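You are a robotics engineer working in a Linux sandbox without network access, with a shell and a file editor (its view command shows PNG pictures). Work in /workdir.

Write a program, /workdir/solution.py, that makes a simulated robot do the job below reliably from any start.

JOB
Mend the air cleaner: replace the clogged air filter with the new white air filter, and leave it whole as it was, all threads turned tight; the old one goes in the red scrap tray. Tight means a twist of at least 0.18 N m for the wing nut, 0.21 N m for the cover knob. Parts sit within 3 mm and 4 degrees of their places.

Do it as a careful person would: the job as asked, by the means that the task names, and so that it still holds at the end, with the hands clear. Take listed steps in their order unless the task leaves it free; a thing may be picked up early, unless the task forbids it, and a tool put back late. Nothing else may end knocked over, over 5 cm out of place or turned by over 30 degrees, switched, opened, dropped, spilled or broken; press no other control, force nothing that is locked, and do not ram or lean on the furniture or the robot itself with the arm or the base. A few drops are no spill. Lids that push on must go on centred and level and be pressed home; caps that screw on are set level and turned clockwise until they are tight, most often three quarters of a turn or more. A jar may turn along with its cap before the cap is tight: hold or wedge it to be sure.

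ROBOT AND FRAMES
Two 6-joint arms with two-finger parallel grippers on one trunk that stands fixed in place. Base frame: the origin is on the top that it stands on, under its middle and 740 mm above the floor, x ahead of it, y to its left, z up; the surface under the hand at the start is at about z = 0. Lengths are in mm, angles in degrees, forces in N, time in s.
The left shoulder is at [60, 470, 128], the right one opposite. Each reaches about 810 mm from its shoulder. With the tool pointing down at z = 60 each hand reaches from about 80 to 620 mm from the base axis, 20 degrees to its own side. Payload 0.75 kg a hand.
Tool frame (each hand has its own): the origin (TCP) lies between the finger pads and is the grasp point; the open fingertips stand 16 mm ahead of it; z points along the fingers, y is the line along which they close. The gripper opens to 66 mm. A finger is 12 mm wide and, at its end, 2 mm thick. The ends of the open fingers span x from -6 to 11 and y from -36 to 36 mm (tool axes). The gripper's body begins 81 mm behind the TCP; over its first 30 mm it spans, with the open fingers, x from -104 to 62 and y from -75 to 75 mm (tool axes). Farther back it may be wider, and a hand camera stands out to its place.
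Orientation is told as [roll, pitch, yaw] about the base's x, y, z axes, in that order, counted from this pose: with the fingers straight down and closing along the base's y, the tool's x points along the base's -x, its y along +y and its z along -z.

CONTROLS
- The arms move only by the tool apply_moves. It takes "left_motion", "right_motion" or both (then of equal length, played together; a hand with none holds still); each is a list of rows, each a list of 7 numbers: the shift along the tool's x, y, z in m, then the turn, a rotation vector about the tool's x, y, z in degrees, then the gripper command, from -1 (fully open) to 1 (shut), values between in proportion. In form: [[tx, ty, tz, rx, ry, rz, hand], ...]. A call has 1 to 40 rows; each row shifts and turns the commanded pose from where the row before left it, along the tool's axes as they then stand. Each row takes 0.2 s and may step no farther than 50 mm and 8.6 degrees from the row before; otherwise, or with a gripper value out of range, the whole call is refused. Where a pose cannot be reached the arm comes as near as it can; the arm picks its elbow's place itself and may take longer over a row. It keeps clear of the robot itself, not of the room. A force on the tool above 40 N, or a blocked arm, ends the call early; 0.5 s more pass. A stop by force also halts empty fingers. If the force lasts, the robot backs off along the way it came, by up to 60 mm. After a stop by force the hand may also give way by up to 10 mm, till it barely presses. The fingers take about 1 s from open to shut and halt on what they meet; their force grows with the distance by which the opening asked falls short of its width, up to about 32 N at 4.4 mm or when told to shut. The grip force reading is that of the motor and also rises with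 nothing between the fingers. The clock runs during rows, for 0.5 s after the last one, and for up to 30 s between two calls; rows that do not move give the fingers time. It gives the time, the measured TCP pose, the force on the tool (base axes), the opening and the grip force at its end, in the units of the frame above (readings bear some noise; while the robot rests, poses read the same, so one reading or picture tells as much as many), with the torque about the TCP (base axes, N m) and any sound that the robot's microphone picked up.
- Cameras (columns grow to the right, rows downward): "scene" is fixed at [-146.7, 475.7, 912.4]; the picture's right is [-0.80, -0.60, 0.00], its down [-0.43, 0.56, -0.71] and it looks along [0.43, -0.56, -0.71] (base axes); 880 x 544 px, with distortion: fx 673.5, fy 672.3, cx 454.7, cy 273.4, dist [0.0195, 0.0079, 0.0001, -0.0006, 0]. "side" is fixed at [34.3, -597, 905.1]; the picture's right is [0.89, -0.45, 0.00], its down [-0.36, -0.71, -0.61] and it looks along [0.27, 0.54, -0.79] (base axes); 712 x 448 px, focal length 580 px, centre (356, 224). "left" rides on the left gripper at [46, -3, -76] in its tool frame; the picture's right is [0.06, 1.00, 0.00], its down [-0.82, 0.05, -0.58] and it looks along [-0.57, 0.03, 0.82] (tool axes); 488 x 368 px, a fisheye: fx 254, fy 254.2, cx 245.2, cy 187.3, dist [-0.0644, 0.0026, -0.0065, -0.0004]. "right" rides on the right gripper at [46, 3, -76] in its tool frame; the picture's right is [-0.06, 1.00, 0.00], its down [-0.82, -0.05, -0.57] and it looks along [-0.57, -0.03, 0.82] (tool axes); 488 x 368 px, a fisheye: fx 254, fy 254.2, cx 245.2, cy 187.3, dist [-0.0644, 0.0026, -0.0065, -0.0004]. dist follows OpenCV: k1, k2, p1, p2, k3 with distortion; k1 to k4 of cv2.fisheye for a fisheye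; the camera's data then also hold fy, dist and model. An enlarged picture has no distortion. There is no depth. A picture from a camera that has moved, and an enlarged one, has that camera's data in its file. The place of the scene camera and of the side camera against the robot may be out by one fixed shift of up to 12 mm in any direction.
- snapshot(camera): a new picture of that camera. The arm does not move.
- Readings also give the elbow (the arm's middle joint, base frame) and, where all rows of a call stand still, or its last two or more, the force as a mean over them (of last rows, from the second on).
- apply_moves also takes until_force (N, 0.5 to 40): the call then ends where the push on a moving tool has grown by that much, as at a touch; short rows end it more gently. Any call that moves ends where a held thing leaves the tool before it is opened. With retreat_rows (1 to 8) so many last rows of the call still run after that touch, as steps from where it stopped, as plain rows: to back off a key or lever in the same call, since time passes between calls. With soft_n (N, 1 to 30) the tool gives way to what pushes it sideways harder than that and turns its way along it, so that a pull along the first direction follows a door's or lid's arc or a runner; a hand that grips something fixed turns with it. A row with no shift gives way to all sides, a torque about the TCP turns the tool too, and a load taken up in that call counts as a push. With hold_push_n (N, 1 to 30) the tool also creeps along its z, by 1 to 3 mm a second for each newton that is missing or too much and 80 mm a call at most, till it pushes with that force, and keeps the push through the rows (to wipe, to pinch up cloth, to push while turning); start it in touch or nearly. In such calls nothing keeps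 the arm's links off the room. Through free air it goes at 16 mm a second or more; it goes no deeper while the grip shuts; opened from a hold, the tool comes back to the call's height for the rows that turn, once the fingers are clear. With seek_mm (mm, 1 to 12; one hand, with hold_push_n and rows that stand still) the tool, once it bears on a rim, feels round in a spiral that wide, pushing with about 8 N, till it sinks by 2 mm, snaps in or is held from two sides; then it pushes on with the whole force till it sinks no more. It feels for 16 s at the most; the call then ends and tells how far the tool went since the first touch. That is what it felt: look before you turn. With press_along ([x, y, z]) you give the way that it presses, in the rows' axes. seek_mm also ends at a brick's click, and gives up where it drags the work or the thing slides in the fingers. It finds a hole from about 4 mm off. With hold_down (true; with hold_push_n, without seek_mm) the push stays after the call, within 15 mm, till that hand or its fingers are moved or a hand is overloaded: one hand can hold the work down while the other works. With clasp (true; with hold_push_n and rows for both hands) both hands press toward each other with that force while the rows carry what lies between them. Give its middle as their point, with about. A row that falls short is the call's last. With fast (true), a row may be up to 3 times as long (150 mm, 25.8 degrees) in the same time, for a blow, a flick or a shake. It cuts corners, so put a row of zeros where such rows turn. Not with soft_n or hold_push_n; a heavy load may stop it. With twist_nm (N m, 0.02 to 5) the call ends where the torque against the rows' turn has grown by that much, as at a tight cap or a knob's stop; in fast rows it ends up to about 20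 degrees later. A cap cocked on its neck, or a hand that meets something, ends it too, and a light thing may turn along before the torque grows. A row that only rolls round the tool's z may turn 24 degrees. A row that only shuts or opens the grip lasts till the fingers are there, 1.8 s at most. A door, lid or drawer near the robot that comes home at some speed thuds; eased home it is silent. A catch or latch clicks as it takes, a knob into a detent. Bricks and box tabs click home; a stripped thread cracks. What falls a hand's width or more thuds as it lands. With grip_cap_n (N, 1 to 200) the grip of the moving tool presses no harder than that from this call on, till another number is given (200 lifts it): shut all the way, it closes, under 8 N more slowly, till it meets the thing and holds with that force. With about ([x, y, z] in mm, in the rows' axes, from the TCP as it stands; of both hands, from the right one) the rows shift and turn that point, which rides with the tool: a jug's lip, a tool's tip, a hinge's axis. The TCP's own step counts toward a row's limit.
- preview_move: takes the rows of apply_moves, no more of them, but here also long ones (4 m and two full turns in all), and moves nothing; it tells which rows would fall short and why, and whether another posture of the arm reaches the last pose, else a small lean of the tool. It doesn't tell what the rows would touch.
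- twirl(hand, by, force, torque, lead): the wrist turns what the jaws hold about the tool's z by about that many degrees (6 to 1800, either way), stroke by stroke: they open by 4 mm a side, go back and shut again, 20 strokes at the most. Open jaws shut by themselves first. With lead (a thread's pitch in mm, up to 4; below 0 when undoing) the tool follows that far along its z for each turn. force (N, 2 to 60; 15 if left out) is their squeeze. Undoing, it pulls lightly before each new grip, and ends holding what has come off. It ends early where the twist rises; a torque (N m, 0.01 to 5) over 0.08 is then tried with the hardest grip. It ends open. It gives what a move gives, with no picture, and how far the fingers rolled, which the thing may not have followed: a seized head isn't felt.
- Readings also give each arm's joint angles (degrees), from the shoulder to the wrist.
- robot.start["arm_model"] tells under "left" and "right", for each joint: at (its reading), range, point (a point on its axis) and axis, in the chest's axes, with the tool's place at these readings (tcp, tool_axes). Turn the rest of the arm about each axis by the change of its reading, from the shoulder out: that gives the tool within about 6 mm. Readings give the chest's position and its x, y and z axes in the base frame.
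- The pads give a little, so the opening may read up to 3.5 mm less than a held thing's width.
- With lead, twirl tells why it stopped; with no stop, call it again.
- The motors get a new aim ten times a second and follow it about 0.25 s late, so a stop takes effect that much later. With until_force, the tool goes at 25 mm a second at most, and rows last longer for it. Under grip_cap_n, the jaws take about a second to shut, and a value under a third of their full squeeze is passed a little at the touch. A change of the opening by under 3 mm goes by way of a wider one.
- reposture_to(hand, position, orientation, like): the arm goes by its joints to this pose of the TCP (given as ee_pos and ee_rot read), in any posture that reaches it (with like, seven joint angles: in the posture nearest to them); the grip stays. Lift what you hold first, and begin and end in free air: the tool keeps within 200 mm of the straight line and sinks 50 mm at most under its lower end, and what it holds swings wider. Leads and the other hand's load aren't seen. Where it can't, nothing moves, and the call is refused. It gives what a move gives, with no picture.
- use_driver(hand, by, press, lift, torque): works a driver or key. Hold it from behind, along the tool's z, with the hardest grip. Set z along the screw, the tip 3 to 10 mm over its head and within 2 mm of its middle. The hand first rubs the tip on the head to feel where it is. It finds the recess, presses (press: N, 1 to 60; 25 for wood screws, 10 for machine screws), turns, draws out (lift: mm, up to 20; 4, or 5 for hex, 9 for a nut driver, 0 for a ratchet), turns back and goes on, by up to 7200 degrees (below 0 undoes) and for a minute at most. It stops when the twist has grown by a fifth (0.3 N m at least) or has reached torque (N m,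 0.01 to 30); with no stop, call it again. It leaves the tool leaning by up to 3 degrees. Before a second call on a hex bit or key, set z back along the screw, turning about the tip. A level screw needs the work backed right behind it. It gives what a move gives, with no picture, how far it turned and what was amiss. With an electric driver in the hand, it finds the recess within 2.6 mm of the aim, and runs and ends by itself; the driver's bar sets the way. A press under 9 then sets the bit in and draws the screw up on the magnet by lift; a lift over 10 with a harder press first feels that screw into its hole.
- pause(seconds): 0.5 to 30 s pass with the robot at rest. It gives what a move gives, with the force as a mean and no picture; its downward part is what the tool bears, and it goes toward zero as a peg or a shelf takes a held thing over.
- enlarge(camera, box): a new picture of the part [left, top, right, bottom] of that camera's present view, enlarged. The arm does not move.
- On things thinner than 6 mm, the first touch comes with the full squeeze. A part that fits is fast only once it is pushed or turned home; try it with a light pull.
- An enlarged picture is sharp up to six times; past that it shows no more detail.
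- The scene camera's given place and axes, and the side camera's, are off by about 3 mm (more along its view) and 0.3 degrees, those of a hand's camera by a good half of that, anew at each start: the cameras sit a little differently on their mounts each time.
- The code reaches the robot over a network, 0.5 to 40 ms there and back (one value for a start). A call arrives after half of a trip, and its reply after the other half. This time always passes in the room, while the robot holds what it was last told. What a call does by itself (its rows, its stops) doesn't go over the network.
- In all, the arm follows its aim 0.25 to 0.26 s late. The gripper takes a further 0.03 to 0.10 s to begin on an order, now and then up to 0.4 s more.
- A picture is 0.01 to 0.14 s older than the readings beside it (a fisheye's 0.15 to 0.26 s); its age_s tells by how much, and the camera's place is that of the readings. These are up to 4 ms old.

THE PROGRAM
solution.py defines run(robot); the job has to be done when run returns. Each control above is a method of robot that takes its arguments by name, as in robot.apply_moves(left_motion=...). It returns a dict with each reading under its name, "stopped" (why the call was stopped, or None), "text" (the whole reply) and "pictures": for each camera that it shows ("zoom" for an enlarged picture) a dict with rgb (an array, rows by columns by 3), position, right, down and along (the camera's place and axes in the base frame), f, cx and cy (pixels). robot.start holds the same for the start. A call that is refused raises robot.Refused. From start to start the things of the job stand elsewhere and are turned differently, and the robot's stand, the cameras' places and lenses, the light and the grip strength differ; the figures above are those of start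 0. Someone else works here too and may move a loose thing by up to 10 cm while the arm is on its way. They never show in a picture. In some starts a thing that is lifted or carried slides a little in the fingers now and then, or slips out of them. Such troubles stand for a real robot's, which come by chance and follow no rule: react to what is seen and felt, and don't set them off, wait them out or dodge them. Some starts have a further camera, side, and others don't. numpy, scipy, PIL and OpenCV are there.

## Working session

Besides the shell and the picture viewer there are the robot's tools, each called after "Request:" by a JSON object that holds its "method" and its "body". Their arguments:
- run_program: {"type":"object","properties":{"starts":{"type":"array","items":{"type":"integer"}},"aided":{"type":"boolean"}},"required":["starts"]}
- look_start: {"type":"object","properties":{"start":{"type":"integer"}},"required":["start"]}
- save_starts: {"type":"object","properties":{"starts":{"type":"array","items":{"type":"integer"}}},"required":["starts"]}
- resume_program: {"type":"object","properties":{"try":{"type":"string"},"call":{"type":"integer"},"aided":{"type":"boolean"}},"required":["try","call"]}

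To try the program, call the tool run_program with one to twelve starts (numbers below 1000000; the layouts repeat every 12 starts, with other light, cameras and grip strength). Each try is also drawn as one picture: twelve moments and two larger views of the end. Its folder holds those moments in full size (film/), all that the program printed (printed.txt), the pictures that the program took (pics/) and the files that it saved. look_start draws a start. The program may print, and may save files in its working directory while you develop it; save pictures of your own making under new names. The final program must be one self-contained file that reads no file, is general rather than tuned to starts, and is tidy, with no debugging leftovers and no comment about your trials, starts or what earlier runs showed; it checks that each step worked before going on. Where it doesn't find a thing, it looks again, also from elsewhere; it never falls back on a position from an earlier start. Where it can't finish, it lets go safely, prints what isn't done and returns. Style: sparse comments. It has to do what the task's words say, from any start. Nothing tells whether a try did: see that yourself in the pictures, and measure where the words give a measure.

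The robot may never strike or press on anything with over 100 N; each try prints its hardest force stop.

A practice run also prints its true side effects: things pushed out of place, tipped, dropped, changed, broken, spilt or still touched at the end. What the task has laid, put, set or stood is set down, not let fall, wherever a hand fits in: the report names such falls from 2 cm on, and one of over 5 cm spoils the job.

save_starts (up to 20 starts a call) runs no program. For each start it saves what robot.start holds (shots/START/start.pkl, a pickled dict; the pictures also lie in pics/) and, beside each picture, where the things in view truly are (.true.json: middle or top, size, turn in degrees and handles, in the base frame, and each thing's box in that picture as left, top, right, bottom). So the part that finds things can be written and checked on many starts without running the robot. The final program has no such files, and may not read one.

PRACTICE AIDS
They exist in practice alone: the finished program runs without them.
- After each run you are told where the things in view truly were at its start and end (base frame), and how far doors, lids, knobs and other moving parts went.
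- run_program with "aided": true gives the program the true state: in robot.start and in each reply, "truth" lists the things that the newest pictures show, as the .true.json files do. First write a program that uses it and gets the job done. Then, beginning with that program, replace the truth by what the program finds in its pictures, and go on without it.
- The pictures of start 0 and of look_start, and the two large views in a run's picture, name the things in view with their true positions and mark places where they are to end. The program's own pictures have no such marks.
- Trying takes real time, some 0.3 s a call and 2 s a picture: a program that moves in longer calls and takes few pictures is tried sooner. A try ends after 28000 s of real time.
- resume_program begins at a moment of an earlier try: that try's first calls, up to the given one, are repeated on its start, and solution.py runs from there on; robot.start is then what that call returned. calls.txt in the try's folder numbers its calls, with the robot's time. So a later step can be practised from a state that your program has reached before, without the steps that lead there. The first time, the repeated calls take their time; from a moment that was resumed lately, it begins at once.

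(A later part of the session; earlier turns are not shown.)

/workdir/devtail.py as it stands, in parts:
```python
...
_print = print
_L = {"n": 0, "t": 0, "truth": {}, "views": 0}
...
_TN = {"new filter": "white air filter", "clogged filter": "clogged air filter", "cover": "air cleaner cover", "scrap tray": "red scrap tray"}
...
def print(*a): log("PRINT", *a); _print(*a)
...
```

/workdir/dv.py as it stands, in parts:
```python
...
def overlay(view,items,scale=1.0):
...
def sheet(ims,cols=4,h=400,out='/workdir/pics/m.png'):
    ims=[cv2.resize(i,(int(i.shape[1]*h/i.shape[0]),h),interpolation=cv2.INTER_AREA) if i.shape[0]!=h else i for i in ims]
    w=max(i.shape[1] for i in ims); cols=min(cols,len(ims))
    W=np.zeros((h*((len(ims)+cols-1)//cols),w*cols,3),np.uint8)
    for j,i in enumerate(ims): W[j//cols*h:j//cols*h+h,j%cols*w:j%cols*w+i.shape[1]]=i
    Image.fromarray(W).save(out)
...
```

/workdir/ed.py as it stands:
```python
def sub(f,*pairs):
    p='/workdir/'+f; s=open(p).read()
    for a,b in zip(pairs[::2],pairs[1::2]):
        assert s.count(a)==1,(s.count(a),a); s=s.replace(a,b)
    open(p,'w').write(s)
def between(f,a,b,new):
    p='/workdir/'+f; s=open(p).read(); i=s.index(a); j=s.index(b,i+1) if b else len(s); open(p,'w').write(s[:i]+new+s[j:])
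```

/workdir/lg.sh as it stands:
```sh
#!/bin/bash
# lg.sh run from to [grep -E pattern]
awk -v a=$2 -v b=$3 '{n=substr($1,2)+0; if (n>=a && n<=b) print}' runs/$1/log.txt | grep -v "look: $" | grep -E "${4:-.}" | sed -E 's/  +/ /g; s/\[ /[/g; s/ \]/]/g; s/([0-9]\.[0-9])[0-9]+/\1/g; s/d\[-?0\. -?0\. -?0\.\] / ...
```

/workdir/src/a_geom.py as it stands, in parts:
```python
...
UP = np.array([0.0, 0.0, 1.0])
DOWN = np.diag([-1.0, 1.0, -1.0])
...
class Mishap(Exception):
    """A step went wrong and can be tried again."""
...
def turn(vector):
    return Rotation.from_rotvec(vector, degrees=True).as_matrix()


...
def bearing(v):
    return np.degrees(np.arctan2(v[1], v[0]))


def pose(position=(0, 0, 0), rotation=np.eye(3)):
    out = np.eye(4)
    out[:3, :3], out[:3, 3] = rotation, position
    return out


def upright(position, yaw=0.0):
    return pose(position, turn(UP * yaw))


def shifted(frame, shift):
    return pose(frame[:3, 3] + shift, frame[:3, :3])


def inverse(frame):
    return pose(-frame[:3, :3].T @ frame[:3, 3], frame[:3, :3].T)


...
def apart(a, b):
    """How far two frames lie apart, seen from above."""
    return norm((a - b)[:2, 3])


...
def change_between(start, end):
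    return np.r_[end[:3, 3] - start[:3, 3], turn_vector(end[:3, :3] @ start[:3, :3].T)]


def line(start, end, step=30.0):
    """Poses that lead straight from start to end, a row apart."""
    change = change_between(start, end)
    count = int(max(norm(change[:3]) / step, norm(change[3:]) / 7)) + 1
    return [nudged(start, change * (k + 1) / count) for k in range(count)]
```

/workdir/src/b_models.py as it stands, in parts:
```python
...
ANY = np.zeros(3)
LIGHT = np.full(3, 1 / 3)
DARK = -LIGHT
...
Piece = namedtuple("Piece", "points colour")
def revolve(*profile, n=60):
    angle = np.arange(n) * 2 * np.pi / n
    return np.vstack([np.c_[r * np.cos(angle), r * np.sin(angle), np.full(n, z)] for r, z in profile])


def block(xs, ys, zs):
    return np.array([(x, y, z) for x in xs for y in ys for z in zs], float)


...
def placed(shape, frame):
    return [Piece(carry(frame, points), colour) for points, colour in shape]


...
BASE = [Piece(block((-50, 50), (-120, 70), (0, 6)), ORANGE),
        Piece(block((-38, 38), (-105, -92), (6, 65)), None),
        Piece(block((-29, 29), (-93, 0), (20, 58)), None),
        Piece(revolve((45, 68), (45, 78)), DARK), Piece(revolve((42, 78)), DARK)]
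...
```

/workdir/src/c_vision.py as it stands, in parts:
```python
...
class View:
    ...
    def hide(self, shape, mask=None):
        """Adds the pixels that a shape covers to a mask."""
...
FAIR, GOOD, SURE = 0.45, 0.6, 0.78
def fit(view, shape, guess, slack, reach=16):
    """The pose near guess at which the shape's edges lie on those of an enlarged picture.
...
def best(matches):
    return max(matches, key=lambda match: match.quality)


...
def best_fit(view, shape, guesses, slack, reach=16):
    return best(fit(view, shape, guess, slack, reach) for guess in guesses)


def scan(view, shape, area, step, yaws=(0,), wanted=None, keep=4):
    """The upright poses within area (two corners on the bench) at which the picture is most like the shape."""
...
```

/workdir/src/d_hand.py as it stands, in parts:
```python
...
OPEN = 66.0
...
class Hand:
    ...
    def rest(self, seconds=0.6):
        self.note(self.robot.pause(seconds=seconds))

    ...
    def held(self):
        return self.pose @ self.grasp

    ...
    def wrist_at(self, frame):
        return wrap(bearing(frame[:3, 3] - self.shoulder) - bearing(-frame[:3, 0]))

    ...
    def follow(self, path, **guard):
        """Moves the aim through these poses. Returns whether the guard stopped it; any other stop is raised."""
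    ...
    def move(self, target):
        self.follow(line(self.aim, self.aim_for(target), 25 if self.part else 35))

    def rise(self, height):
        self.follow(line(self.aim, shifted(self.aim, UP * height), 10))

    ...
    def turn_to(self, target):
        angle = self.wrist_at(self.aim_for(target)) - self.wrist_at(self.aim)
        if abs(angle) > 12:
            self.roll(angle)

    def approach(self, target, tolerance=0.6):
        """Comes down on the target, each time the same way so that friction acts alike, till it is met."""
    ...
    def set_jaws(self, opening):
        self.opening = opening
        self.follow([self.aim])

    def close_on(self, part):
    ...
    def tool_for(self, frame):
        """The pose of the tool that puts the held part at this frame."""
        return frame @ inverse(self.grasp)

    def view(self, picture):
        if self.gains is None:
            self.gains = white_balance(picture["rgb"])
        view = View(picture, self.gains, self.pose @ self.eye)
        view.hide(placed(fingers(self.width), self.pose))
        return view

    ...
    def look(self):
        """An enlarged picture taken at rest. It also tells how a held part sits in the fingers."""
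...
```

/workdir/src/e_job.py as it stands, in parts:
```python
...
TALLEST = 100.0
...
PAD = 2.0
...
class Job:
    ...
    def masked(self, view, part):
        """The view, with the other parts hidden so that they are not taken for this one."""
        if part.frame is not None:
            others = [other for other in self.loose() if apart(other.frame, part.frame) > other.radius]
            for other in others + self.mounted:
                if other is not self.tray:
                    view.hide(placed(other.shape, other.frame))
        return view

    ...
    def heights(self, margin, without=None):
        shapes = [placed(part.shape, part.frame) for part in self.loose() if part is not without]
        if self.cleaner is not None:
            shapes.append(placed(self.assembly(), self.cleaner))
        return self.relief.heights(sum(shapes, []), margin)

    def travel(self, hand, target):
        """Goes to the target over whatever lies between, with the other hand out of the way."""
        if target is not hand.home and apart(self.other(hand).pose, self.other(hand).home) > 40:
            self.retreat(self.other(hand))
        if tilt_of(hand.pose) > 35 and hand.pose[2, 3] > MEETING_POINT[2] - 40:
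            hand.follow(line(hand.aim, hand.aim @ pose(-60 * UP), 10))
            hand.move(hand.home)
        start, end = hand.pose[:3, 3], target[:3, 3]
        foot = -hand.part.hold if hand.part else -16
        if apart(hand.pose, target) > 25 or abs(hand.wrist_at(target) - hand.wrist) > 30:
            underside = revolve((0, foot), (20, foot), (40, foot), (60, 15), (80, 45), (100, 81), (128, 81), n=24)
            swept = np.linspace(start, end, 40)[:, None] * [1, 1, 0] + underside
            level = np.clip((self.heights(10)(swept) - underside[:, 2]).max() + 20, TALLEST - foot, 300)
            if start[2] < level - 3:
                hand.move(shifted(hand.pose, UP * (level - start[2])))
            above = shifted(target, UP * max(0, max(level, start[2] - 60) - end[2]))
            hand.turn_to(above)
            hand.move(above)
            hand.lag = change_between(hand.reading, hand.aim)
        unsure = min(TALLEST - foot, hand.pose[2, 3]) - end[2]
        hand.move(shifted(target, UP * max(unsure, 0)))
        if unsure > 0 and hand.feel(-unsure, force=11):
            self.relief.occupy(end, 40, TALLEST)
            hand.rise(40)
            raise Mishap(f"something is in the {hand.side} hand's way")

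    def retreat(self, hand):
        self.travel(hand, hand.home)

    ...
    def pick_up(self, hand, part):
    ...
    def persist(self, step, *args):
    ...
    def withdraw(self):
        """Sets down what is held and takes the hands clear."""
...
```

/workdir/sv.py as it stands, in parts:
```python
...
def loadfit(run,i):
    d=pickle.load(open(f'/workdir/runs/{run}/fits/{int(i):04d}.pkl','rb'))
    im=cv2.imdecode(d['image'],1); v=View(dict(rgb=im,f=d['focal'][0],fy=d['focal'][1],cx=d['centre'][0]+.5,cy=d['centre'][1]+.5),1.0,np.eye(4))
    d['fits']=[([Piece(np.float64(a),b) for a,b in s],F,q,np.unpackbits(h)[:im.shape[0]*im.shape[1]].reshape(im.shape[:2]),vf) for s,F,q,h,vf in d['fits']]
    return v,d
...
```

```bash
cd /workdir; W=190 ./lg.sh 034_start157 737 900 "spot|search|feel|> |PRINT|look|NOTE| [lr] 1 p|approach" | head -70
```

```text
[740 1017] > locate right cover
[740 1017] > sight right cover
[743 1020] spot: cover [260.4 -201.4 0.1] tilt [4.1 -1.7] yaw 0.5 q16 (best of 7) TRUE [300.0,-45.0] foot 0.0 yaw 138.0 tilt 180
[746 1023] spot: cover POSTURE1 [218.8 -173.8 -0.4] tilt [1.2 -0.1] yaw -0.3 q52 (best of 13) TRUE [300.0,-45.0] foot 0.0 yaw 138.0 tilt 180
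[746 1023] > retreat right
[748 1028] > find cover
[750 1028] search: cover POSTURE2 [314.5 -44.9 0.] tilt [0. 0.] yaw -1.5 q77 750
[755 1039] spot: cover POSTURE2 [312.2 -47.0 -1.5] tilt [0.0 0.6] yaw 2.7 q90 (best of 7) TRUE [300.0,-45.0] foot 0.0 yaw 138.0 tilt 180
[755 1039] > install cover
[755 1039] > fetch right cover
[755 1039] > pick_up right cover
[755 1039] > sight right cover
[758 1041] spot: cover POSTURE2 [312.4 -47.0 -1.5] tilt [0.0 0.6] yaw 6.0 q88 (best of 7) TRUE [300.0,-45.0] foot 0.0 yaw 138.0 tilt 180
[758 1041] > turn_over right cover
[763 1049] approach: miss [-0.3 -0.5 -2.3 -0.2 0.0 -0.] lag [0.1 -0.8 -1.7 -0.0 0.2 -0.1]
[765 1052] feel: False z 82.8
[766 1053] > retreat right
[774 1074] approach: miss [-0.7 0.2 1.2 -0.0 -0.3 0.0] lag [-1.9 -5.9 -4.4 1.2 0.2 -0.3]
[779 1081] approach: miss [0.0 -0.0 0.7 -0.0 -0.3 -0.2] lag [-3.1 -4.6 -0.3 0.8 -0.2 -0.0]
[788 1094] approach: miss [-4.5 -1.9 2.2 -0.4 -0.3 -0.5] lag [-37.6 -31.0 -0.6 0.2 1.2 -5.7]
[792 1100] PRINT Trying again: the left hand missed the cover
[792 1100] > set_down right 
[792 1100] > retreat left
[801 1120] feel: False z 132.0 foot 49.5 [312.8 -235.4] TRUE [298.0,-235.0] foot 52.0 yaw -168.0 tilt 178
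[803 1121] look: in hand [10.8 36.6 77.6] tilt [-0.5 0.8] yaw 168.4 q100 TRUE [298.0,-235.0] foot 52.0 yaw -168.0 tilt 178
[805 1124] approach: miss [0.5 -0.5 0.8 0.0 0.1 0.2] lag [-0.2 -2.2 -1.5 -0.2 0.4 0.0]
[807 1127] feel: True z 77.9 foot 0.4 [308.9 -240.9] TRUE [294.0,-241.0] foot 0.0 yaw -166.0 tilt 179
[809 1129] > install cover
[809 1129] > fetch right cover
[809 1129] > pick_up right cover
[809 1129] > sight right cover
[812 1131] spot: cover POSTURE2 [307.8 -244.0 -0.5] tilt [0.4 0.8] yaw 57.4 q84 TRUE [294.0,-242.0] foot 0.0 yaw -166.0 tilt 180
[812 1131] > turn_over right cover
[816 1138] approach: miss [-0.2 0.6 0.2 -0.0 0.0 -0.0] lag [-0.0 -1.0 -2.2 -0.4 0.2 0.0]
[818 1140] feel: False z 83.9
[819 1141] > retreat right
[825 1157] approach: miss [-0.5 -0.6 0.9 -0.0 0.1 -0.3] lag [1.5 -5.2 -5.1 1.0 0.3 0.0]
[829 1162] approach: miss [-0.4 0.0 0.3 0.0 0.0 -0.1] lag [2.7 -5.0 -5.6 1.2 0.4 0.2]
[832 1166] approach: miss [-0.8 -0.3 -0.8 -0.0 0.2 -0.0] lag [1.9 -5.3 -6.4 1.2 0.6 0.1]
[836 1171] > set_down left 
[836 1171] > retreat right
[846 1193] feel: False z 129.3 foot 39.0 [328.1 -46.3] TRUE [328.0,-42.0] foot 32.0 yaw 40.0 tilt 9
[848 1194] look: in hand [3.0 0.1 91.0] tilt [0.4 -0.6] yaw -178.7 q91 TRUE [328.0,-42.0] foot 32.0 yaw 40.0 tilt 9
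[850 1198] approach: miss [-0.2 0.9 0.2 -0.0 0.0 -0.1] lag [-1.0 -0.8 8.7 -0.5 -0.4 0.0]
[852 1202] feel: True z 96.2 foot 5.1 [320.6 -33.9] TRUE [323.0,-33.0] foot 2.0 yaw 42.0 tilt 4
[854 1204] > sight right cover
[854 1204] > retreat left
[863 1218] spot: cover [336.7 -34.6 -0.4] tilt [-0.0 0.7] yaw -1.1 q90 (best of 2) TRUE [323.0,-33.0] foot 0.0 yaw 42.0 tilt 0
[868 1225] approach: miss [-0.8 0.0 0.3 0.1 -0.1 0.1] lag [1.5 -1.3 -3.1 0.1 0.3 -0.0]
[870 1228] feel: False z 89.6
[872 1230] > put_on cover
[878 1237] look: in hand [2.2 1.3 92.0] tilt [0.1 0.4] yaw -151.7 q91 TRUE [160.0,-83.0] foot 193.0 yaw 105.0 tilt 1
[883 1245] approach: miss [0.9 0.1 0.9 -0.2 -0.0 0.1] lag [4.3 -1.1 1.3 0.4 0.3 -0.1]
[885 1246] look: in hand [2.2 1.3 92.0] tilt [0.1 0.3] yaw -152.1 q91 TRUE [159.0,-80.0] foot 178.0 yaw 103.0 tilt 0
[886 1250] feel: False z 193.2 foot 101.2 [174.0 -80.3] TRUE [160.0,-81.0] foot 100.0 yaw 103.0 tilt 0
[892 1259] approach: miss [0.1 -0.2 -2. -0.2 0.1 0.3] lag [4.0 0.3 -1.8 0.0 0.5 -0.0]
[894 1260] look: in hand [2.2 1.3 92.0] tilt [0.1 0.3] yaw -151.3 q90 TRUE [160.0,-80.0] foot 96.0 yaw 102.0 tilt 0
[896 1264] feel: True z 164.4 foot 72.4 [174.1 -77.2] TRUE [160.0,-79.0] foot 72.0 yaw 102.0 tilt 0
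```

```bash
cd /workdir; python3 - <<'E'
from ed import *
between('src/e_job.py','        taker.opening = OPEN\n        for distance','        if not taker.close_on(replace','''        taker.opening, top = OPEN, part.upright.height
        for height in (top + 65, top + 32, top + 27):
            taker.approach(frame @ pose((PAD, 0, height), DOWN), 1.2)
            guesses = [frame @ pose(offset) for offset in block(range(-24, 25, 12), range(-24, 25, 12), [0])]
            frame, quality, _ = best_fit(taker.look(), part.upright.shape, guesses, (8, 8, 8, 5, 5, 1), 30)
            if quality < FAIR:
                raise Mishap(f"the {taker.side} hand did not see the {part.name}")
        depth = (inverse(frame) @ taker.pose)[2, 3] - part.upright.hold - 1.5
        taker.follow(line(taker.aim, taker.aim @ pose(depth * UP), 5), until_force=11)
''')
E
cat > x13.py <<'E'
def lay(j, h, part, spot, yaw):
    j.pick_up(h, part)
    j.travel(h, h.tool_for(upright(spot + UP * 150, bearing(h.held[:3, 0]))))
    a = bearing(spot - h.shoulder)
    h.move(upright(spot + UP * 150, a) @ pose(rotation=DOWN))
    h.move(upright(spot + UP * 110, a) @ pose(rotation=turn((0, -72, 0)) @ DOWN))
    h.part = None; h.set_jaws(OPEN); h.rest(3); h.rise(100); h.move(h.home)
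    j.robot.snapshot(camera="scene"); _print(_L["truth"][_TN.get(part.name, part.name)])
def experiment(robot):
    j = Job(robot); h = j.worker
    lay(j, h, j.new, np.array([400., -400, 0]), 0)
    j.fallen = h, j.new; j.new.frame = upright((400, -400, 100))
    j.persist(j.fetch, h, j.new)
    h.look()
    j.withdraw()
E
python3 build.py runs/031_start158/states/0401.z x13.py
```

```text
(no output)
```

Request:
{"method": "resume_program", "body": {"try": "031_start158", "call": 401, "aided": true}}

```text
start 158: the program ran to its end; ended at 683 s after 76 calls; force stops 6, the hardest at 61 N; side effects: none; picture: runs/035_start158/film.png
truly, at the start (base frame, mm): white air filter middle [200.0, -84.0, 25.0], turned 0.0 degrees; air cleaner cover middle [10.0, -130.0, 116.0], turned -90.0 degrees; cover knob middle [10.0, -130.0, 170.0], turned -90.0 degrees; red scrap tray top [30.0, 250.0, 4.0], turned -90.0 degrees; leaflet middle [380.0, 286.0, 133.0], turned -80.0 degrees; beige paver middle [270.0, -380.0, 12.0], turned -82.0 degrees
truly, at the end (base frame, mm): white air filter middle [402.0, -394.0, 37.0], turned -62.0 degrees; filter plate middle [321.0, -120.0, 7.0], turned 123.0 degrees; air cleaner cover middle [320.0, -248.0, 44.0], turned -136.0 degrees; wing nut middle [191.0, -196.0, 9.0], turned 106.0 degrees; cover knob middle [135.0, -245.0, 11.0], turned -73.0 degrees; clogged air filter middle [32.0, 247.0, 29.0], turned 122.0 degrees; red scrap tray top [30.0, 250.0, 4.0], turned -90.0 degrees; leaflet middle [380.0, 286.0, 133.0], turned -80.0 degrees; beige paver middle [270.0, -380.0, 12.0], turned -82.0 degrees
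{'name': 'white air filter', 'centre': [402.0, -394.0, 37.0], 'size': [54.0, 54.0, 50.0], 'yaw': -62.0, 'tilt': 47, 'foot_top_z': [-5.0, 79.0]}
Trying again: the right hand was stopped
Trying again: the right hand was stopped
Trying again: the right hand was stopped
Trying again: the right hand was stopped
Trying again: the right hand was stopped
Trying again: the right hand was stopped
<run_path>.Failure: too many tries went wrong
calls 477 t 683.4 cpu 42
```

```bash
cd /workdir; W=230 ./lg.sh 035_start158 415 450 | head -60
```

```text
[415 577] r 5 d[0.4 -0.3 2.4] p[194.9,-81.2,75.8] q6 -12.0 F[0.0,2.0,2.9] T-1 w66.1 
[415 577] approach: miss [0.6 0.1 -1.1 -0.2 0.0 -0.0] lag [1.7 2.4 -10.3 0.2 0.3 -0.0]
[416 579] r 7 d[-0.6 -2.4 29.0] {'until_force': np.float64(8.0)} p[196.4,-79.0,48.0] q6 -12.3 F[0.0,1.0,2.6] T4 w66.1 
[417 580] r 2 d[-0.0 -0.1 1.3] {'until_force': np.float64(8.0)} p[196.2,-79.3,47.2] q6 -12.4 F[1.2,1.6,2.2] T2 w66.1 
[417 580] feel: False z 46.9
[418 581] r 1 p[196.3,-79.5,46.7] q6 -12.4 F[-0.7,-0.4,6.6] T-3 w51.3 
[419 582] r 3 d[-0.7 1.4 -19.9] p[194.6,-84.2,52.3] q6 -12.3 F[-0.1,0.5,-5.2] T2 w51.3 
[420 584] r 5 d[2.0 7.9 -104.] p[194.8,-86.5,155.2] q6 -10.9 F[2.0,1.1,-4.8] T0 w51.3 
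[421 585] r 3 r-59 p[195.2,-86.1,157.5] q6 -69.5 F[1.2,0.4,-4.6] T-2 w51.3 
[422 589] r 16 d[351.9 -65.0 -42.6] r59 p[385.6,-405.1,191.0] q6 -68.5 F[-5.8,-1.7,-2.9] T2 w51.3 
[423 590] r 1 d[-0.1 -3.5 -3.5] p[389.3,-406.5,193.6] q6 -68.3 F[-5.2,-0.7,-3.0] T0 w51.3 
[424 592] r 10 d[-0.5 -2.5 43.9] r65 p[392.9,-407.5,154.7] q6 -3.8 F[0.8,-0.4,2.2] T-2 w51.3 
[425 594] r 11 d[17.8 -0.1 32.9] p[392.8,-406.3,120.4] q6 -53.7 F[5.8,1.1,-0.6] T10 w51.3 
[425 594] NOTE right hand out of reach,approached as far as the arm can: row 9 (row 9: the arm can't take that pose from this posture; short by 2.0 mm and 5.0 degrees)
[426 595] r 1 p[393.0,-407.3,121.1] q6 -52.3 F[5.8,1.4,0.4] T10 w66.1 
[428 602] r 11 d[-75.9 0.3 -65.0] p[390.2,-409.2,214.4] q6 -14.1 F[0.8,-0.3,-4.1] T-1 w66.1 
[429 604] r 8 d[51.8 -52.3 -144.7] r11 p[286.1,-478.8,328.6] q6 -4.2 F[-4.5,0.6,-5.9] T0 w66.1 
[430 604] > locate right new filter
[430 604] > sight right new filter
[431 605] r 4 d[-114.8 55.6 53.0] r-15 p[386.8,-409.7,269.6] q6 -6.2 F[-5.5,-1.6,-3.6] T1 w66.1 
[432 607] r 5 d[-15.6 0.1 152.6] r-1 p[394.6,-406.9,119.9] q6 -7.0 F[0.3,-0.6,3.1] T-1 w66.1 
[433 608] r 5 d[-1.1 -0.1 16.4] {'until_force': np.float64(11.0)} p[395.8,-405.4,103.5] q6 -7.0 F[0.6,0.5,2.2] T-3 w66.1 
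[433 608] feel: False z 103.2
[435 609] spot: new filter [396.4 -379.3 4.4] tilt [4.1 -5.3] yaw 8.7 q40 (best of 8) TRUE [402.0,-394.0] foot -5.0 yaw -62.0 tilt 47
[436 611] r 4 d[8.2 0.9 -116.2] p[394.1,-406.8,209.0] q6 -7.2 F[-0.2,0.2,-3.6] T1 w66.1 
[438 612] spot: new filter POSTURE1 [302.6 -366.0 1.9] tilt [0.6 -7.3] yaw 99.2 q47 (best of 9) TRUE [402.0,-394.0] foot -5.0 yaw -62.0 tilt 47
[438 612] > retreat right
[439 615] r 5 d[122.3 -46.6 -105.5] r15 p[292.5,-476.7,325.6] q6 -4.7 F[0.1,0.5,-3.5] T4 w66.1 
[440 616] r 1 d[4.2 -0.7 -4.3] r1 p[288.6,-478.2,330.3] q6 -4.7 F[1.0,0.3,-3.8] T1 w66.1 
[440 616] > find new filter
[449 639] l 10 d[-52.0 -294.4 10.0] r65 p[201.3,174.4,316.6] q6 0.7 F[-2.1,5.3,-5.1] T0 w66.1 
[450 640] l 1 d[-2.4 -3.2 -3.4] r1 p[200.7,169.8,320.6] q6 -0.2 F[-3.0,6.4,-6.4] T6 w66.1 
```

View /workdir/runs/035_start158/film.png

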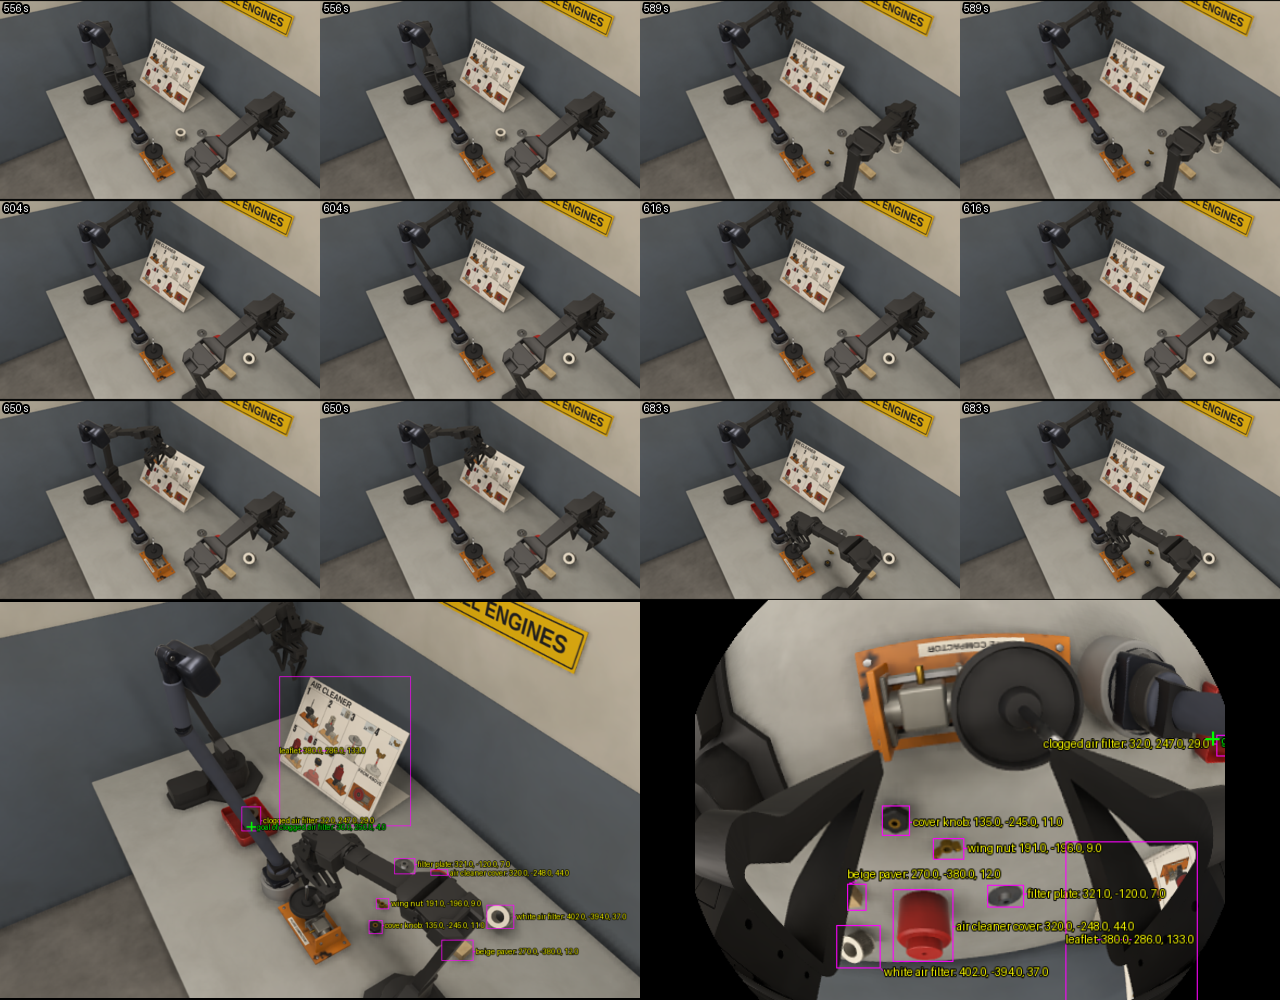

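```bash
cd /workdir; W=330 ./lg.sh 035_start158 451 477 | grep -v "^\S* \S* >" | head -40
```

```text
[456 653] l 10 d[89.9 284.9 -16.2] r-65 p[299.6,465.8,335.9] q6 0.1 F[-5.0,-0.2,-5.9] T2 w66.1 
[457 654] l 1 d[-0.2 4.2 5.8] p[303.7,469.4,329.7] q6 -0.2 F[5.5,-0.6,4.7] T-1 w66.1 
[458 656] r 10 d[-71.1 290.4 11.2] r-65 p[187.9,-180.6,320.8] q6 -1.6 F[-2.2,-4.9,-4.1] T0 w66.1 
[459 657] r 1 d[-1.9 0.5 0.4] r-1 p[187.6,-177.1,321.0] q6 -2.6 F[-2.1,-2.7,-3.7] T0 w66.1 
[463 658] search: new filter POSTURE1 [16.0 -177.6 -0.] tilt [0. 0.] yaw 97.1 q52 463
[464 668] r 6 d[29.3 173.0 74.7] r-32 p[6.2,-177.5,260.3] q6 -2.2 F[-0.2,6.2,2.7] T4 w66.1 
[465 670] r 5 d[8.1 -10.1 143.5] r1 p[6.6,-184.4,121.4] q6 -3.6 F[-0.4,1.4,2.7] T-1 w66.1 
[466 671] r 4 d[0.2 -1.1 11.5] {'until_force': np.float64(11.0)} p[6.6,-184.8,109.1] q6 -4.0 F[0.4,1.4,2.8] T0 w66.1 
[466 671] feel: False z 108.8
[468 672] spot: new filter POSTURE1 [10.5 -171.9 3.3] tilt [-2.8 0.0] yaw 178.6 q61 (best of 9) TRUE [402.0,-394.0] foot -5.0 yaw -62.0 tilt 47
[469 674] r 5 d[-1.9 12.7 -156.0] p[8.2,-185.9,255.4] q6 -1.3 F[-0.3,-0.2,-3.4] T-2 w66.1 
[470 676] r 5 r99 p[7.3,-186.0,257.8] q6 97.8 F[0.5,0.8,-1.8] T3 w66.1 
[471 677] r 1 d[6.9 5.4 0.7] r-1 p[-0.3,-182.4,260.8] q6 99.7 F[1.1,-4.7,-4.0] T0 w66.1 
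[472 678] r 5 d[-6.6 2.1 144.4] p[0.3,-178.8,170.1] q6 99.8 F[1.5,-5.0,3.1] T-3 w65.4 STOP5 the force on the tool passed its limit at 47 N (the readings are from after the stop)
[472 678] PRINT Trying again: the right hand was stopped
[473 679] r 2 d[-5.3 0.6 56.3] r-1 p[0.1,-178.4,169.2] q6 100.2 F[0.8,-7.1,5.7] T-2 w64.6 STOP2 the force on the tool passed its limit at 56 N (the readings are from after the stop)
[473 679] PRINT Trying again: the right hand was stopped
[474 680] r 2 d[-5.4 -0.5 55.4] r-1 p[-0.5,-178.5,168.7] q6 99.9 F[1.4,-5.4,5.1] T-7 w64.6 STOP2 the force on the tool passed its limit at 48 N (the readings are from after the stop)
[474 680] PRINT Trying again: the right hand was stopped
[475 681] r 2 d[-6.3 -1.0 54.9] r-1 p[-1.2,-177.8,169.0] q6 100.1 F[0.3,-5.4,5.0] T-8 w64.6 STOP2 the force on the tool passed its limit at 49 N (the readings are from after the stop)
[475 681] PRINT Trying again: the right hand was stopped
[476 682] r 2 d[-7.3 -2.1 55.1] r-1 p[-1.6,-177.5,168.9] q6 99.5 F[-0.5,-2.5,-1.4] T-1 w61.6 STOP2 the force on the tool passed its limit at 61 N (the readings are from after the stop)
[476 682] PRINT Trying again: the right hand was stopped
[477 683] r 2 d[-7.8 -2.8 54.9] r-1 p[-2.1,-177.7,168.7] q6 100.1 F[-0.5,0.9,-0.2] T-2 w63.5 STOP2 the force on the tool passed its limit at 47 N (the readings are from after the stop)
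[477 683] PRINT Trying again: the right hand was stopped
[477 683] Traceback (most recent call last):
```

```bash
cd /workdir; python3 - <<'E'
from ed import *
between('src/e_job.py','        if apart(hand.pose, target) > 25 or abs','        hand.move(shifted(target, UP * max(unsure, 0)))','''        underside = revolve((0, foot), (20, foot), (40, foot), (60, 15), (80, 45), (100, 81), (128, 81), n=24)
        swept = np.linspace(start, end, 40)[:, None] * [1, 1, 0] + underside
        touch = (self.heights(10)(swept) - underside[:, 2]).max(1)
        if apart(hand.pose, target) > 25 or abs(hand.wrist_at(target) - hand.wrist) > 30:
            level = np.clip(touch.max() + 20, TALLEST - foot, 300)
            if start[2] < level - 3:
                hand.move(shifted(hand.pose, UP * (level - start[2])))
            above = shifted(target, UP * max(0, max(level, start[2] - 60) - end[2]))
            hand.turn_to(above)
            hand.move(above)
            hand.lag = change_between(hand.reading, hand.aim)
        unsure = TALLEST - foot if apart(target, self.cleaner if self.cleaner is not None else target) < 25 else 0
''')
s=open('src/e_job.py').read()
a=s.index("        unsure = TALLEST - foot if apart"); b=s.index("\n",a)
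s=s[:a]+"        unsure = min(max(TALLEST - foot, touch[-1] + 5), hand.pose[2, 3]) - end[2]"+s[b:]
open('src/e_job.py','w').write(s)
sub('src/e_job.py','''        """The view, with the other parts hidden so that they are not taken for this one."""
        if part.frame is not None:
''','''        """The view, with the other parts hidden so that they are not taken for this one."""
        if part.frame is not None:
            view.hide(placed(BASE[1:], self.cleaner))
''')
E
cat > x13.py <<'E'
def lay(j, h, part, spot):
    j.pick_up(h, part); j.retreat(h); side = np.sign(h.shoulder[1])
    R = turn((-90 * side, 0, 0)) @ DOWN @ turn(90 * side * UP)
    h.move(pose((*spot, 330), R)); h.move(pose((*spot, 110), R))
    h.part = None; h.set_jaws(OPEN); h.rest(3); h.rise(220); j.retreat(h)
    j.robot.snapshot(camera="scene"); _print(_L["truth"][_TN.get(part.name, part.name)])
def experiment(robot):
    j = Job(robot); h = j.worker
    lay(j, h, j.new, (230, 0))
    j.fallen = h, j.new; j.new.frame = upright((230, 0, 100))
    j.persist(j.fetch, h, j.new)
    h.look()
    j.withdraw()
E
python3 build.py runs/031_start158/states/0401.z x13.py; cat > t48.py <<'E'
from t37 import *
import inspect
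E
cat t37.py | head -20
```

```text
from dv import *
import zlib
class R: pass
_PARTS=("new","old","plate","nut","cover","knob","tray")
def load(f):
    d=pickle.loads(zlib.decompress(open(f,'rb').read())); r=R(); r.start=d['start']; j=Job(r)
    for n in _PARTS: getattr(j,n).frame=d["frames"][n]
    j.mounted=[getattr(j,n) for n in d["mounted"]]; j.relief.top=np.float64(d["top"]); j.cleaner=d["cleaner"]; j.worker=j.hands[d["worker"]]; j.todo=j.todo[-d["todo"]:]
    for h,s in zip(j.hands,d["hands"]): vars(h).update(s,part=s["part"] and getattr(j,s["part"]))
    return j
if __name__=='__main__':
    j=load('runs/025_start140/states/0500.z')
    H=j.heights(0)
    print('     ',' '.join(f'{y:4d}' for y in range(-160,60,10)))
    for x in range(150,400,10): print(f'{x:4d} ',' '.join(f'{H(np.array([x,y,0.])):4.0f}' for y in range(-160,60,10)))
```

Request:
{"method": "resume_program", "body": {"try": "031_start158", "call": 401, "aided": true}}

```text
start 158: the program ran to its end; ended at 940 s after 241 calls; force stops 0; side effects: none; picture: runs/036_start158/film.png
truly, at the start (base frame, mm): white air filter middle [200.0, -84.0, 25.0], turned 0.0 degrees; air cleaner cover middle [10.0, -130.0, 116.0], turned -90.0 degrees; cover knob middle [10.0, -130.0, 170.0], turned -90.0 degrees; red scrap tray top [30.0, 250.0, 4.0], turned -90.0 degrees; leaflet middle [380.0, 286.0, 133.0], turned -80.0 degrees; beige paver middle [270.0, -380.0, 12.0], turned -82.0 degrees
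truly, at the end (base frame, mm): white air filter middle [153.0, 24.0, 25.0], turned -107.0 degrees; filter plate middle [321.0, -120.0, 7.0], turned 123.0 degrees; air cleaner cover middle [320.0, -248.0, 44.0], turned -136.0 degrees; wing nut middle [191.0, -196.0, 9.0], turned 106.0 degrees; cover knob middle [135.0, -245.0, 11.0], turned -73.0 degrees; clogged air filter middle [32.0, 247.0, 29.0], turned 122.0 degrees; red scrap tray top [30.0, 250.0, 4.0], turned -90.0 degrees; leaflet middle [388.0, 288.0, 133.0], turned -78.0 degrees; beige paver middle [270.0, -380.0, 12.0], turned -82.0 degrees
{'name': 'white air filter', 'centre': [200.0, 9.0, 27.0], 'size': [54.0, 54.0, 50.0], 'yaw': 8.0, 'tilt': 90, 'foot_top_z': [-3.0, 57.0]}
Trying again: the fingers missed the new filter
Trying again: the new filter is out of the right hand's reach
calls 642 t 939.6 cpu 52
```

```bash
cd /workdir; W=190 ./lg.sh 036_start158 426 700 "spot|search|feel|> (t|s|f|l|p)|PRINT|look|NOTE|approach" | head -90
```

```text
[432 613] > locate right new filter
[432 613] > sight right new filter
[436 620] feel: False z 103.4
[438 622] spot: new filter POSTURE1 [219.3 25.2 4.1] tilt [-3.6 1.1] yaw 164.2 q38 (best of 8) TRUE [200.0,9.0] foot -3.0 yaw 8.0 tilt 90
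[441 625] spot: new filter POSTURE1 [214.6 28.9 -2.7] tilt [-6.1 -0.1] yaw 5.6 q60 (best of 9) TRUE [200.0,9.0] foot -3.0 yaw 8.0 tilt 90
[443 630] > find new filter
[449 630] search: new filter POSTURE1 [204.7 12.9 -0.] tilt [0. 0.] yaw 95.9 q54 449
[454 658] feel: False z 105.9
[456 659] spot: new filter POSTURE1 [207.6 21.5 -3.1] tilt [1.0 -4.9] yaw 97.5 q65 (best of 9) TRUE [200.0,9.0] foot -3.0 yaw 8.0 tilt 90
[456 659] > fetch right new filter
[456 659] > pick_up right new filter
[456 659] > sight right new filter
[457 660] feel: False z 98.0
[459 661] spot: new filter POSTURE1 [209.3 23.3 -2.9] tilt [0.2 -1.6] yaw 97.1 q60 (best of 9) TRUE [200.0,9.0] foot -3.0 yaw 8.0 tilt 90
[459 661] > turn_over right new filter
[465 671] approach: miss [0.1 -0.7 -0.3 -0.0 -0.0 0.0] lag [0.9 4.6 -1.9 1.4 0.0 0.1]
[467 674] feel: False z 29.0
[470 678] PRINT Trying again: the fingers missed the new filter
[470 678] > fetch right new filter
[470 678] > pick_up right new filter
[470 678] > sight right new filter
[473 680] spot: new filter POSTURE1 [206.7 28.3 -4.0] tilt [2.2 0.5] yaw 11.1 q49 (best of 5) TRUE [204.0,9.0] foot -5.0 yaw 8.0 tilt 90
[476 683] spot: new filter POSTURE1 [210.0 24.6 -0.7] tilt [3.4 0.9] yaw 10.5 q64 (best of 5) TRUE [204.0,9.0] foot -5.0 yaw 8.0 tilt 90
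[480 689] feel: False z 106.2
[482 690] spot: new filter POSTURE1 [205.8 22.8 -6.2] tilt [1.0 -3.0] yaw 98.4 q59 (best of 5) TRUE [204.0,9.0] foot -5.0 yaw 8.0 tilt 90
[485 693] spot: new filter POSTURE1 [205.8 21.4 -4.5] tilt [0.6 -0.4] yaw 155.0 q40 (best of 5) TRUE [204.0,9.0] foot -5.0 yaw 8.0 tilt 90
[488 700] > find new filter
[495 700] search: new filter POSTURE1 [354.9 177.9 0.] tilt [0. 0.] yaw 10.5 q49 495
[495 700] PRINT Trying again: the new filter is out of the right hand's reach
[495 700] > fetch right new filter
[495 700] > pick_up left new filter
[495 700] > sight left new filter
[500 722] feel: False z 108.9
[502 724] spot: new filter POSTURE1 [368.0 133.4 -6.2] tilt [1.7 -0.3] yaw 168.6 q32 (best of 5) TRUE [204.0,9.0] foot -5.0 yaw 8.0 tilt 90
[505 726] spot: new filter POSTURE1 [362.6 96.5 -6.3] tilt [3.4 1.0] yaw 13.1 q41 (best of 5) TRUE [204.0,9.0] foot -5.0 yaw 8.0 tilt 90
[509 734] > find new filter
[515 734] search: new filter POSTURE1 [207.7 11.4 -0.] tilt [0. 0.] yaw 95.8 q52 515
[518 748] feel: False z 112.1
[520 749] spot: new filter POSTURE1 [203.3 -1.4 0.5] tilt [2.9 0.1] yaw 3.8 q46 (best of 5) TRUE [204.0,9.0] foot -5.0 yaw 8.0 tilt 90
[523 752] spot: new filter POSTURE1 [197.1 -1.9 -4.7] tilt [5.9 0.2] yaw 3.4 q66 (best of 5) TRUE [204.0,9.0] foot -5.0 yaw 8.0 tilt 90
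[527 758] feel: False z 103.9
[529 759] spot: new filter POSTURE1 [200.1 0.5 -0.3] tilt [-0.3 3.5] yaw 95.9 q64 (best of 5) TRUE [204.0,9.0] foot -5.0 yaw 8.0 tilt 90
[529 759] > turn_over left new filter
[534 767] approach: miss [0.7 -0.1 -0.0 0.1 0.2 0.0] lag [-2.2 -4.7 8.4 -1.5 0.0 0.1]
[536 771] feel: False z 31.7
[544 794] approach: miss [-0.8 0.0 0.4 0.1 0.0 -0.1] lag [-1.0 0. -2.3 1.3 -0.6 -0.0]
[548 799] approach: miss [0.8 0.6 -0.0 -0.2 0.2 -0.2] lag [2.1 2.3 -7.9 0.8 0.0 -0.1]
[551 802] approach: miss [0.2 -0.2 -1.2 0.0 -0.1 -0.0] lag [2.4 2.0 -9.1 0.9 -0.1 -0.1]
[556 809] > set_down right 
[565 832] feel: False z 82.6 foot 34.1 [239.7 48.2] TRUE [230.0,41.0] foot 27.0 yaw -161.0 tilt 4
[567 833] look: in hand [1.6 0.1 49.3] tilt [-0.1 -0.1] yaw -174.2 q61 (wide) TRUE [230.0,41.0] foot 27.0 yaw -161.0 tilt 4
[569 837] approach: miss [-0.7 -0.0 -2.7 -0. -0.0 -0.0] lag [1.9 5.2 2.1 1.8 -0. 0.2]
[571 840] feel: True z 54.3 foot 5.0 [242.0 49.5] TRUE [233.0,40.0] foot 0.0 yaw -154.0 tilt 1
[573 843] > sight left new filter
[582 859] feel: False z 104.0
[584 860] spot: new filter [232.3 35.0 -0.8] tilt [-1.0 0.7] yaw 1.2 q88 (best of 5) TRUE [233.0,40.0] foot 0.0 yaw -154.0 tilt 0
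[590 868] approach: miss [0.1 -0.8 2.5 -0.1 -0.1 -0.2] lag [-1.6 -4.9 2.7 -1.1 0.5 0.2]
[593 872] feel: False z 42.8
[595 875] > set_down left 
[601 883] feel: False z 87.6 foot 44.9 [161.1 29.2] TRUE [165.0,34.0] foot 45.0 yaw -111.0 tilt 1
[603 884] look: in hand [-1.6 -2.0 42.7] tilt [0.2 -0.5] yaw 59.8 q65 (wide) TRUE [164.0,35.0] foot 45.0 yaw -110.0 tilt 1
[605 888] approach: miss [0.2 -0.3 0.4 -0.1 -0.0 -0.] lag [-2.2 -4.5 -0.8 -0.7 0.7 0.2]
[607 891] feel: True z 42.0 foot -0.8 [159.9 27.9] TRUE [163.0,32.0] foot 0.0 yaw -111.0 tilt 0
[609 894] > pick_up right new filter
[609 894] > sight right new filter
[616 907] feel: False z 102.2
[618 908] spot: new filter [171.0 43.9 4.2] tilt [-0.7 -3.0] yaw -0.1 q97 (best of 4) TRUE [163.0,33.0] foot 0.0 yaw -111.0 tilt 0
[623 915] approach: miss [-0.4 -0.0 0.8 0.1 0.1 -0.0] lag [2.2 5.8 -5.3 0.6 0.3 -0.0]
[625 918] feel: False z 48.8
[629 922] look: in hand [1.2 4.4 43.8] tilt [-0.1 -0.0] yaw -105.6 q68 (wide) TRUE [162.0,27.0] foot 4.0 yaw -111.0 tilt 2
[629 922] > set_down right 
[632 924] look: in hand [0.8 4.5 43.8] tilt [-0.0 0.0] yaw -101.4 q67 (wide) TRUE [154.0,18.0] foot 23.0 yaw -112.0 tilt 5
[634 928] approach: miss [0.2 -1.9 -2.8 -0.0 -0.1 -0.0] lag [3.1 6.1 -1.7 1.1 0.3 0.]
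[636 930] feel: True z 48.3 foot 4.4 [159.8 31.7] TRUE [153.0,24.0] foot 0.0 yaw -107.0 tilt 0
```

```bash
cd /workdir; python3 sv.py 036_start158 h360 c4 438 456 459 473 441 449 495 515
```

```text
(no output)
```

View /workdir/pics/m.png

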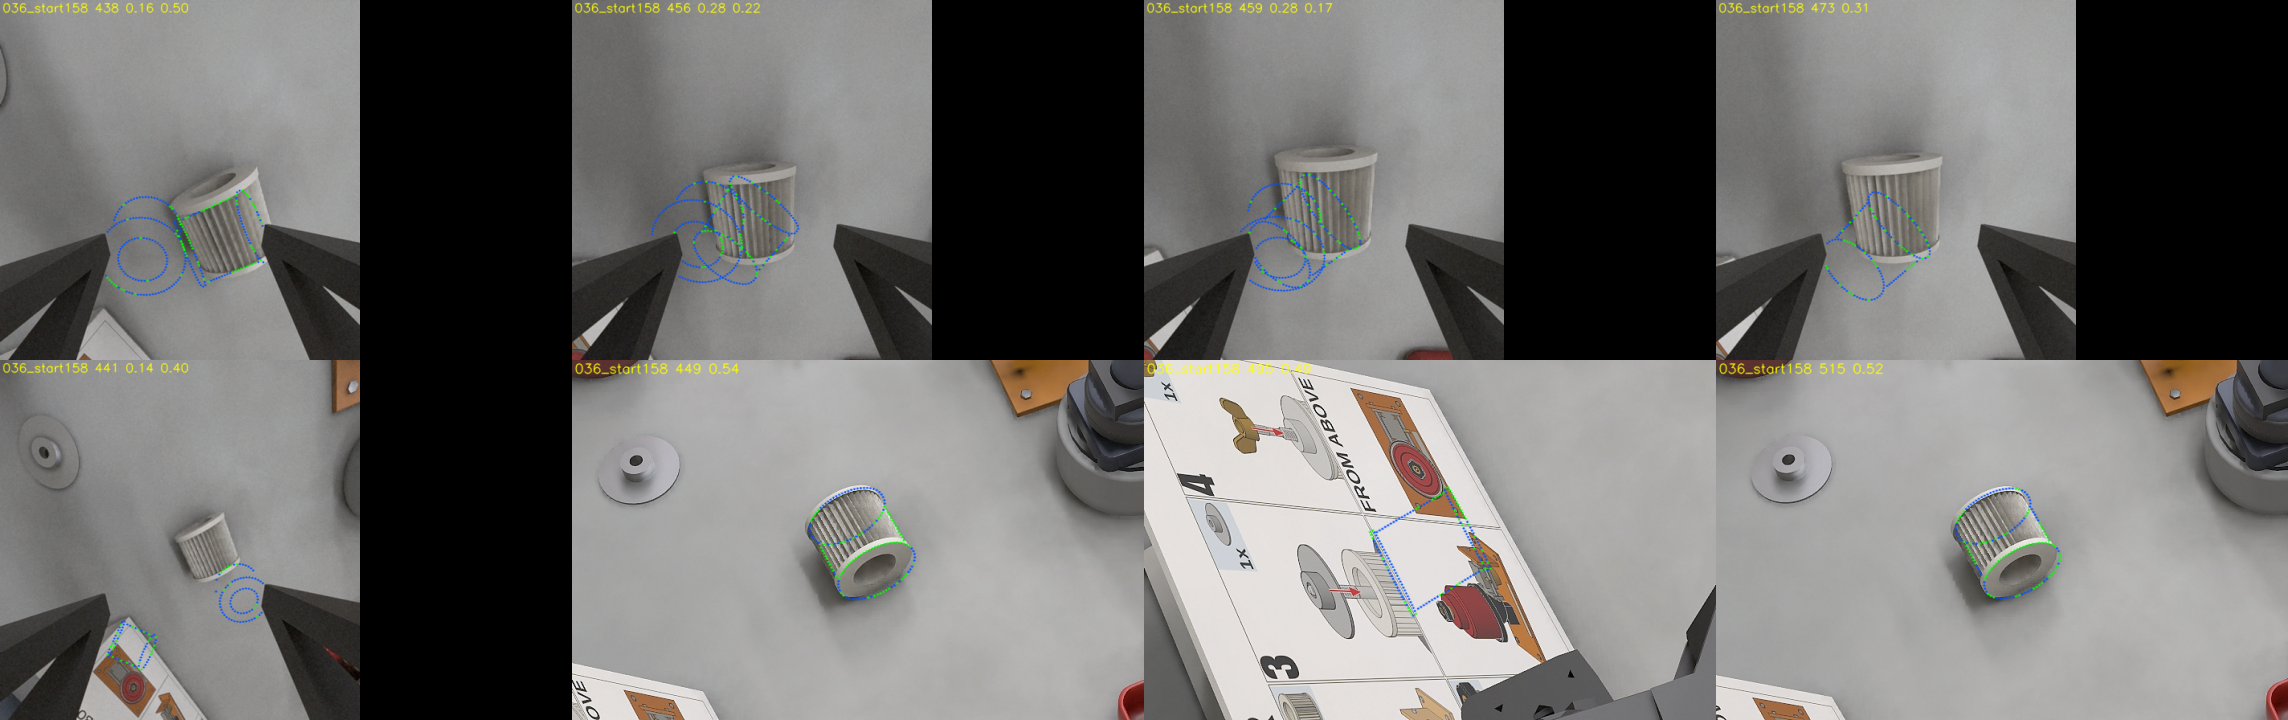

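```bash
cd /workdir; cat > t49.py <<'E'
from sv import *
T=pose((25,0,27),turn((0,-90,0)))
def model(th,rb,cb,cc,hole):
    sh=[Piece(revolve((27,0),(27,th)),cc),Piece(revolve((rb,th),(rb,50-th)),cb),Piece(revolve((27,50-th),(27,50)),cc)]
    if hole: sh+=[Piece(revolve((15.3,50)),DARK)]
    return placed(sh,T)
views=[]
for i in (438,456,459,473,482,520,529,441,476,449,515):
    v,d=loadfit('036_start158',i); s,F,q,h,vf=d['fits'][0]; v.hidden=h; v.frame=vf; views.append((i,v))
ims=[]
for args in ((4,25,ANY,ANY,1),(4,25.5,ANY,ANY,1),(3.5,25,ANY,ANY,1),(4,25,ANY,LIGHT,1),(4,25,DARK,LIGHT,1),(4,25,None,LIGHT,1),(4,25,None,ANY,1)):
    sh=model(*args); out=[]
    for i,v in views:
        gs=scan(v,sh,np.array([[170,-25],[250,55]]),3,range(0,360,15))
        ms=[fit(v,sh,g,(8,8,4,2,2,10)) for g in gs]; m=best(ms)
        out.append(f'{m.quality:.2f}/{bearing(m.frame[:3,0]):.0f}/{m.frame[2,3]:.0f}')
        if args[:2]==(4,25) and args[2] is ANY and args[3] is ANY: ims.append(overlay(v,[(sh,m.frame)]))
    print(args[:2],[None if a is None else a[0].round(1) for a in args[2:4]],' '.join(out))
sheet(ims[:8],4,400)
E
time python3 t49.py
```

```text
(4, 25) [np.float64(0.0), np.float64(0.0)] 0.48/-167/-8 0.62/97/5 0.45/-84/6 0.70/98/6 0.59/99/-7 0.58/-84/-17 0.59/-84/-1 0.74/99/6 0.75/-171/4 0.60/-84/0 0.66/-82/2
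(4, 25.5) [np.float64(0.0), np.float64(0.0)] 0.55/96/-9 0.63/97/4 0.36/178/3 0.72/98/4 0.56/-83/-6 0.78/-84/1 0.57/-84/-0 0.82/99/5 0.75/-171/1 0.61/-82/3 0.67/-82/4
(3.5, 25) [np.float64(0.0), np.float64(0.0)] 0.40/15/-3 0.60/97/3 0.45/-79/-15 0.76/98/2 0.60/-82/-6 0.46/-174/-4 0.62/-84/-1 0.70/99/3 0.74/-171/5 0.69/-83/3 0.74/-82/3
(4, 25) [np.float64(0.0), np.float64(0.3)] 0.65/97/7 0.51/-82/-5 0.42/-171/-3 0.46/-82/2 0.53/98/4 0.54/-85/-7 0.59/-84/-1 0.57/10/1 0.72/99/5 0.57/-84/-1 0.56/-84/-1
(4, 25) [np.float64(-0.3), np.float64(0.3)] 0.64/97/4 0.56/97/5 0.58/97/4 0.54/99/1 0.49/98/4 0.49/4/-14 0.49/-83/-1 0.63/97/3 0.69/99/4 0.58/-81/3 0.60/-80/3
(4, 25) [None, np.float64(0.3)] 0.80/97/4 0.51/8/-10 0.79/97/4 0.58/98/2 0.53/98/4 0.52/-84/-4 0.58/-174/-15 0.72/99/4 0.77/99/3 0.70/-82/1 0.76/-82/1
(4, 25) [None, np.float64(0.0)] 0.60/96/-9 0.62/97/-8 0.61/97/-7 0.64/98/-9 0.57/-83/-6 0.58/-84/-14 0.53/95/-11 0.64/-172/-1 0.65/-171/3 0.85/-82/1 0.90/-82/1
real	0m59.667s
user	0m58.808s
sys	0m0.140s
```

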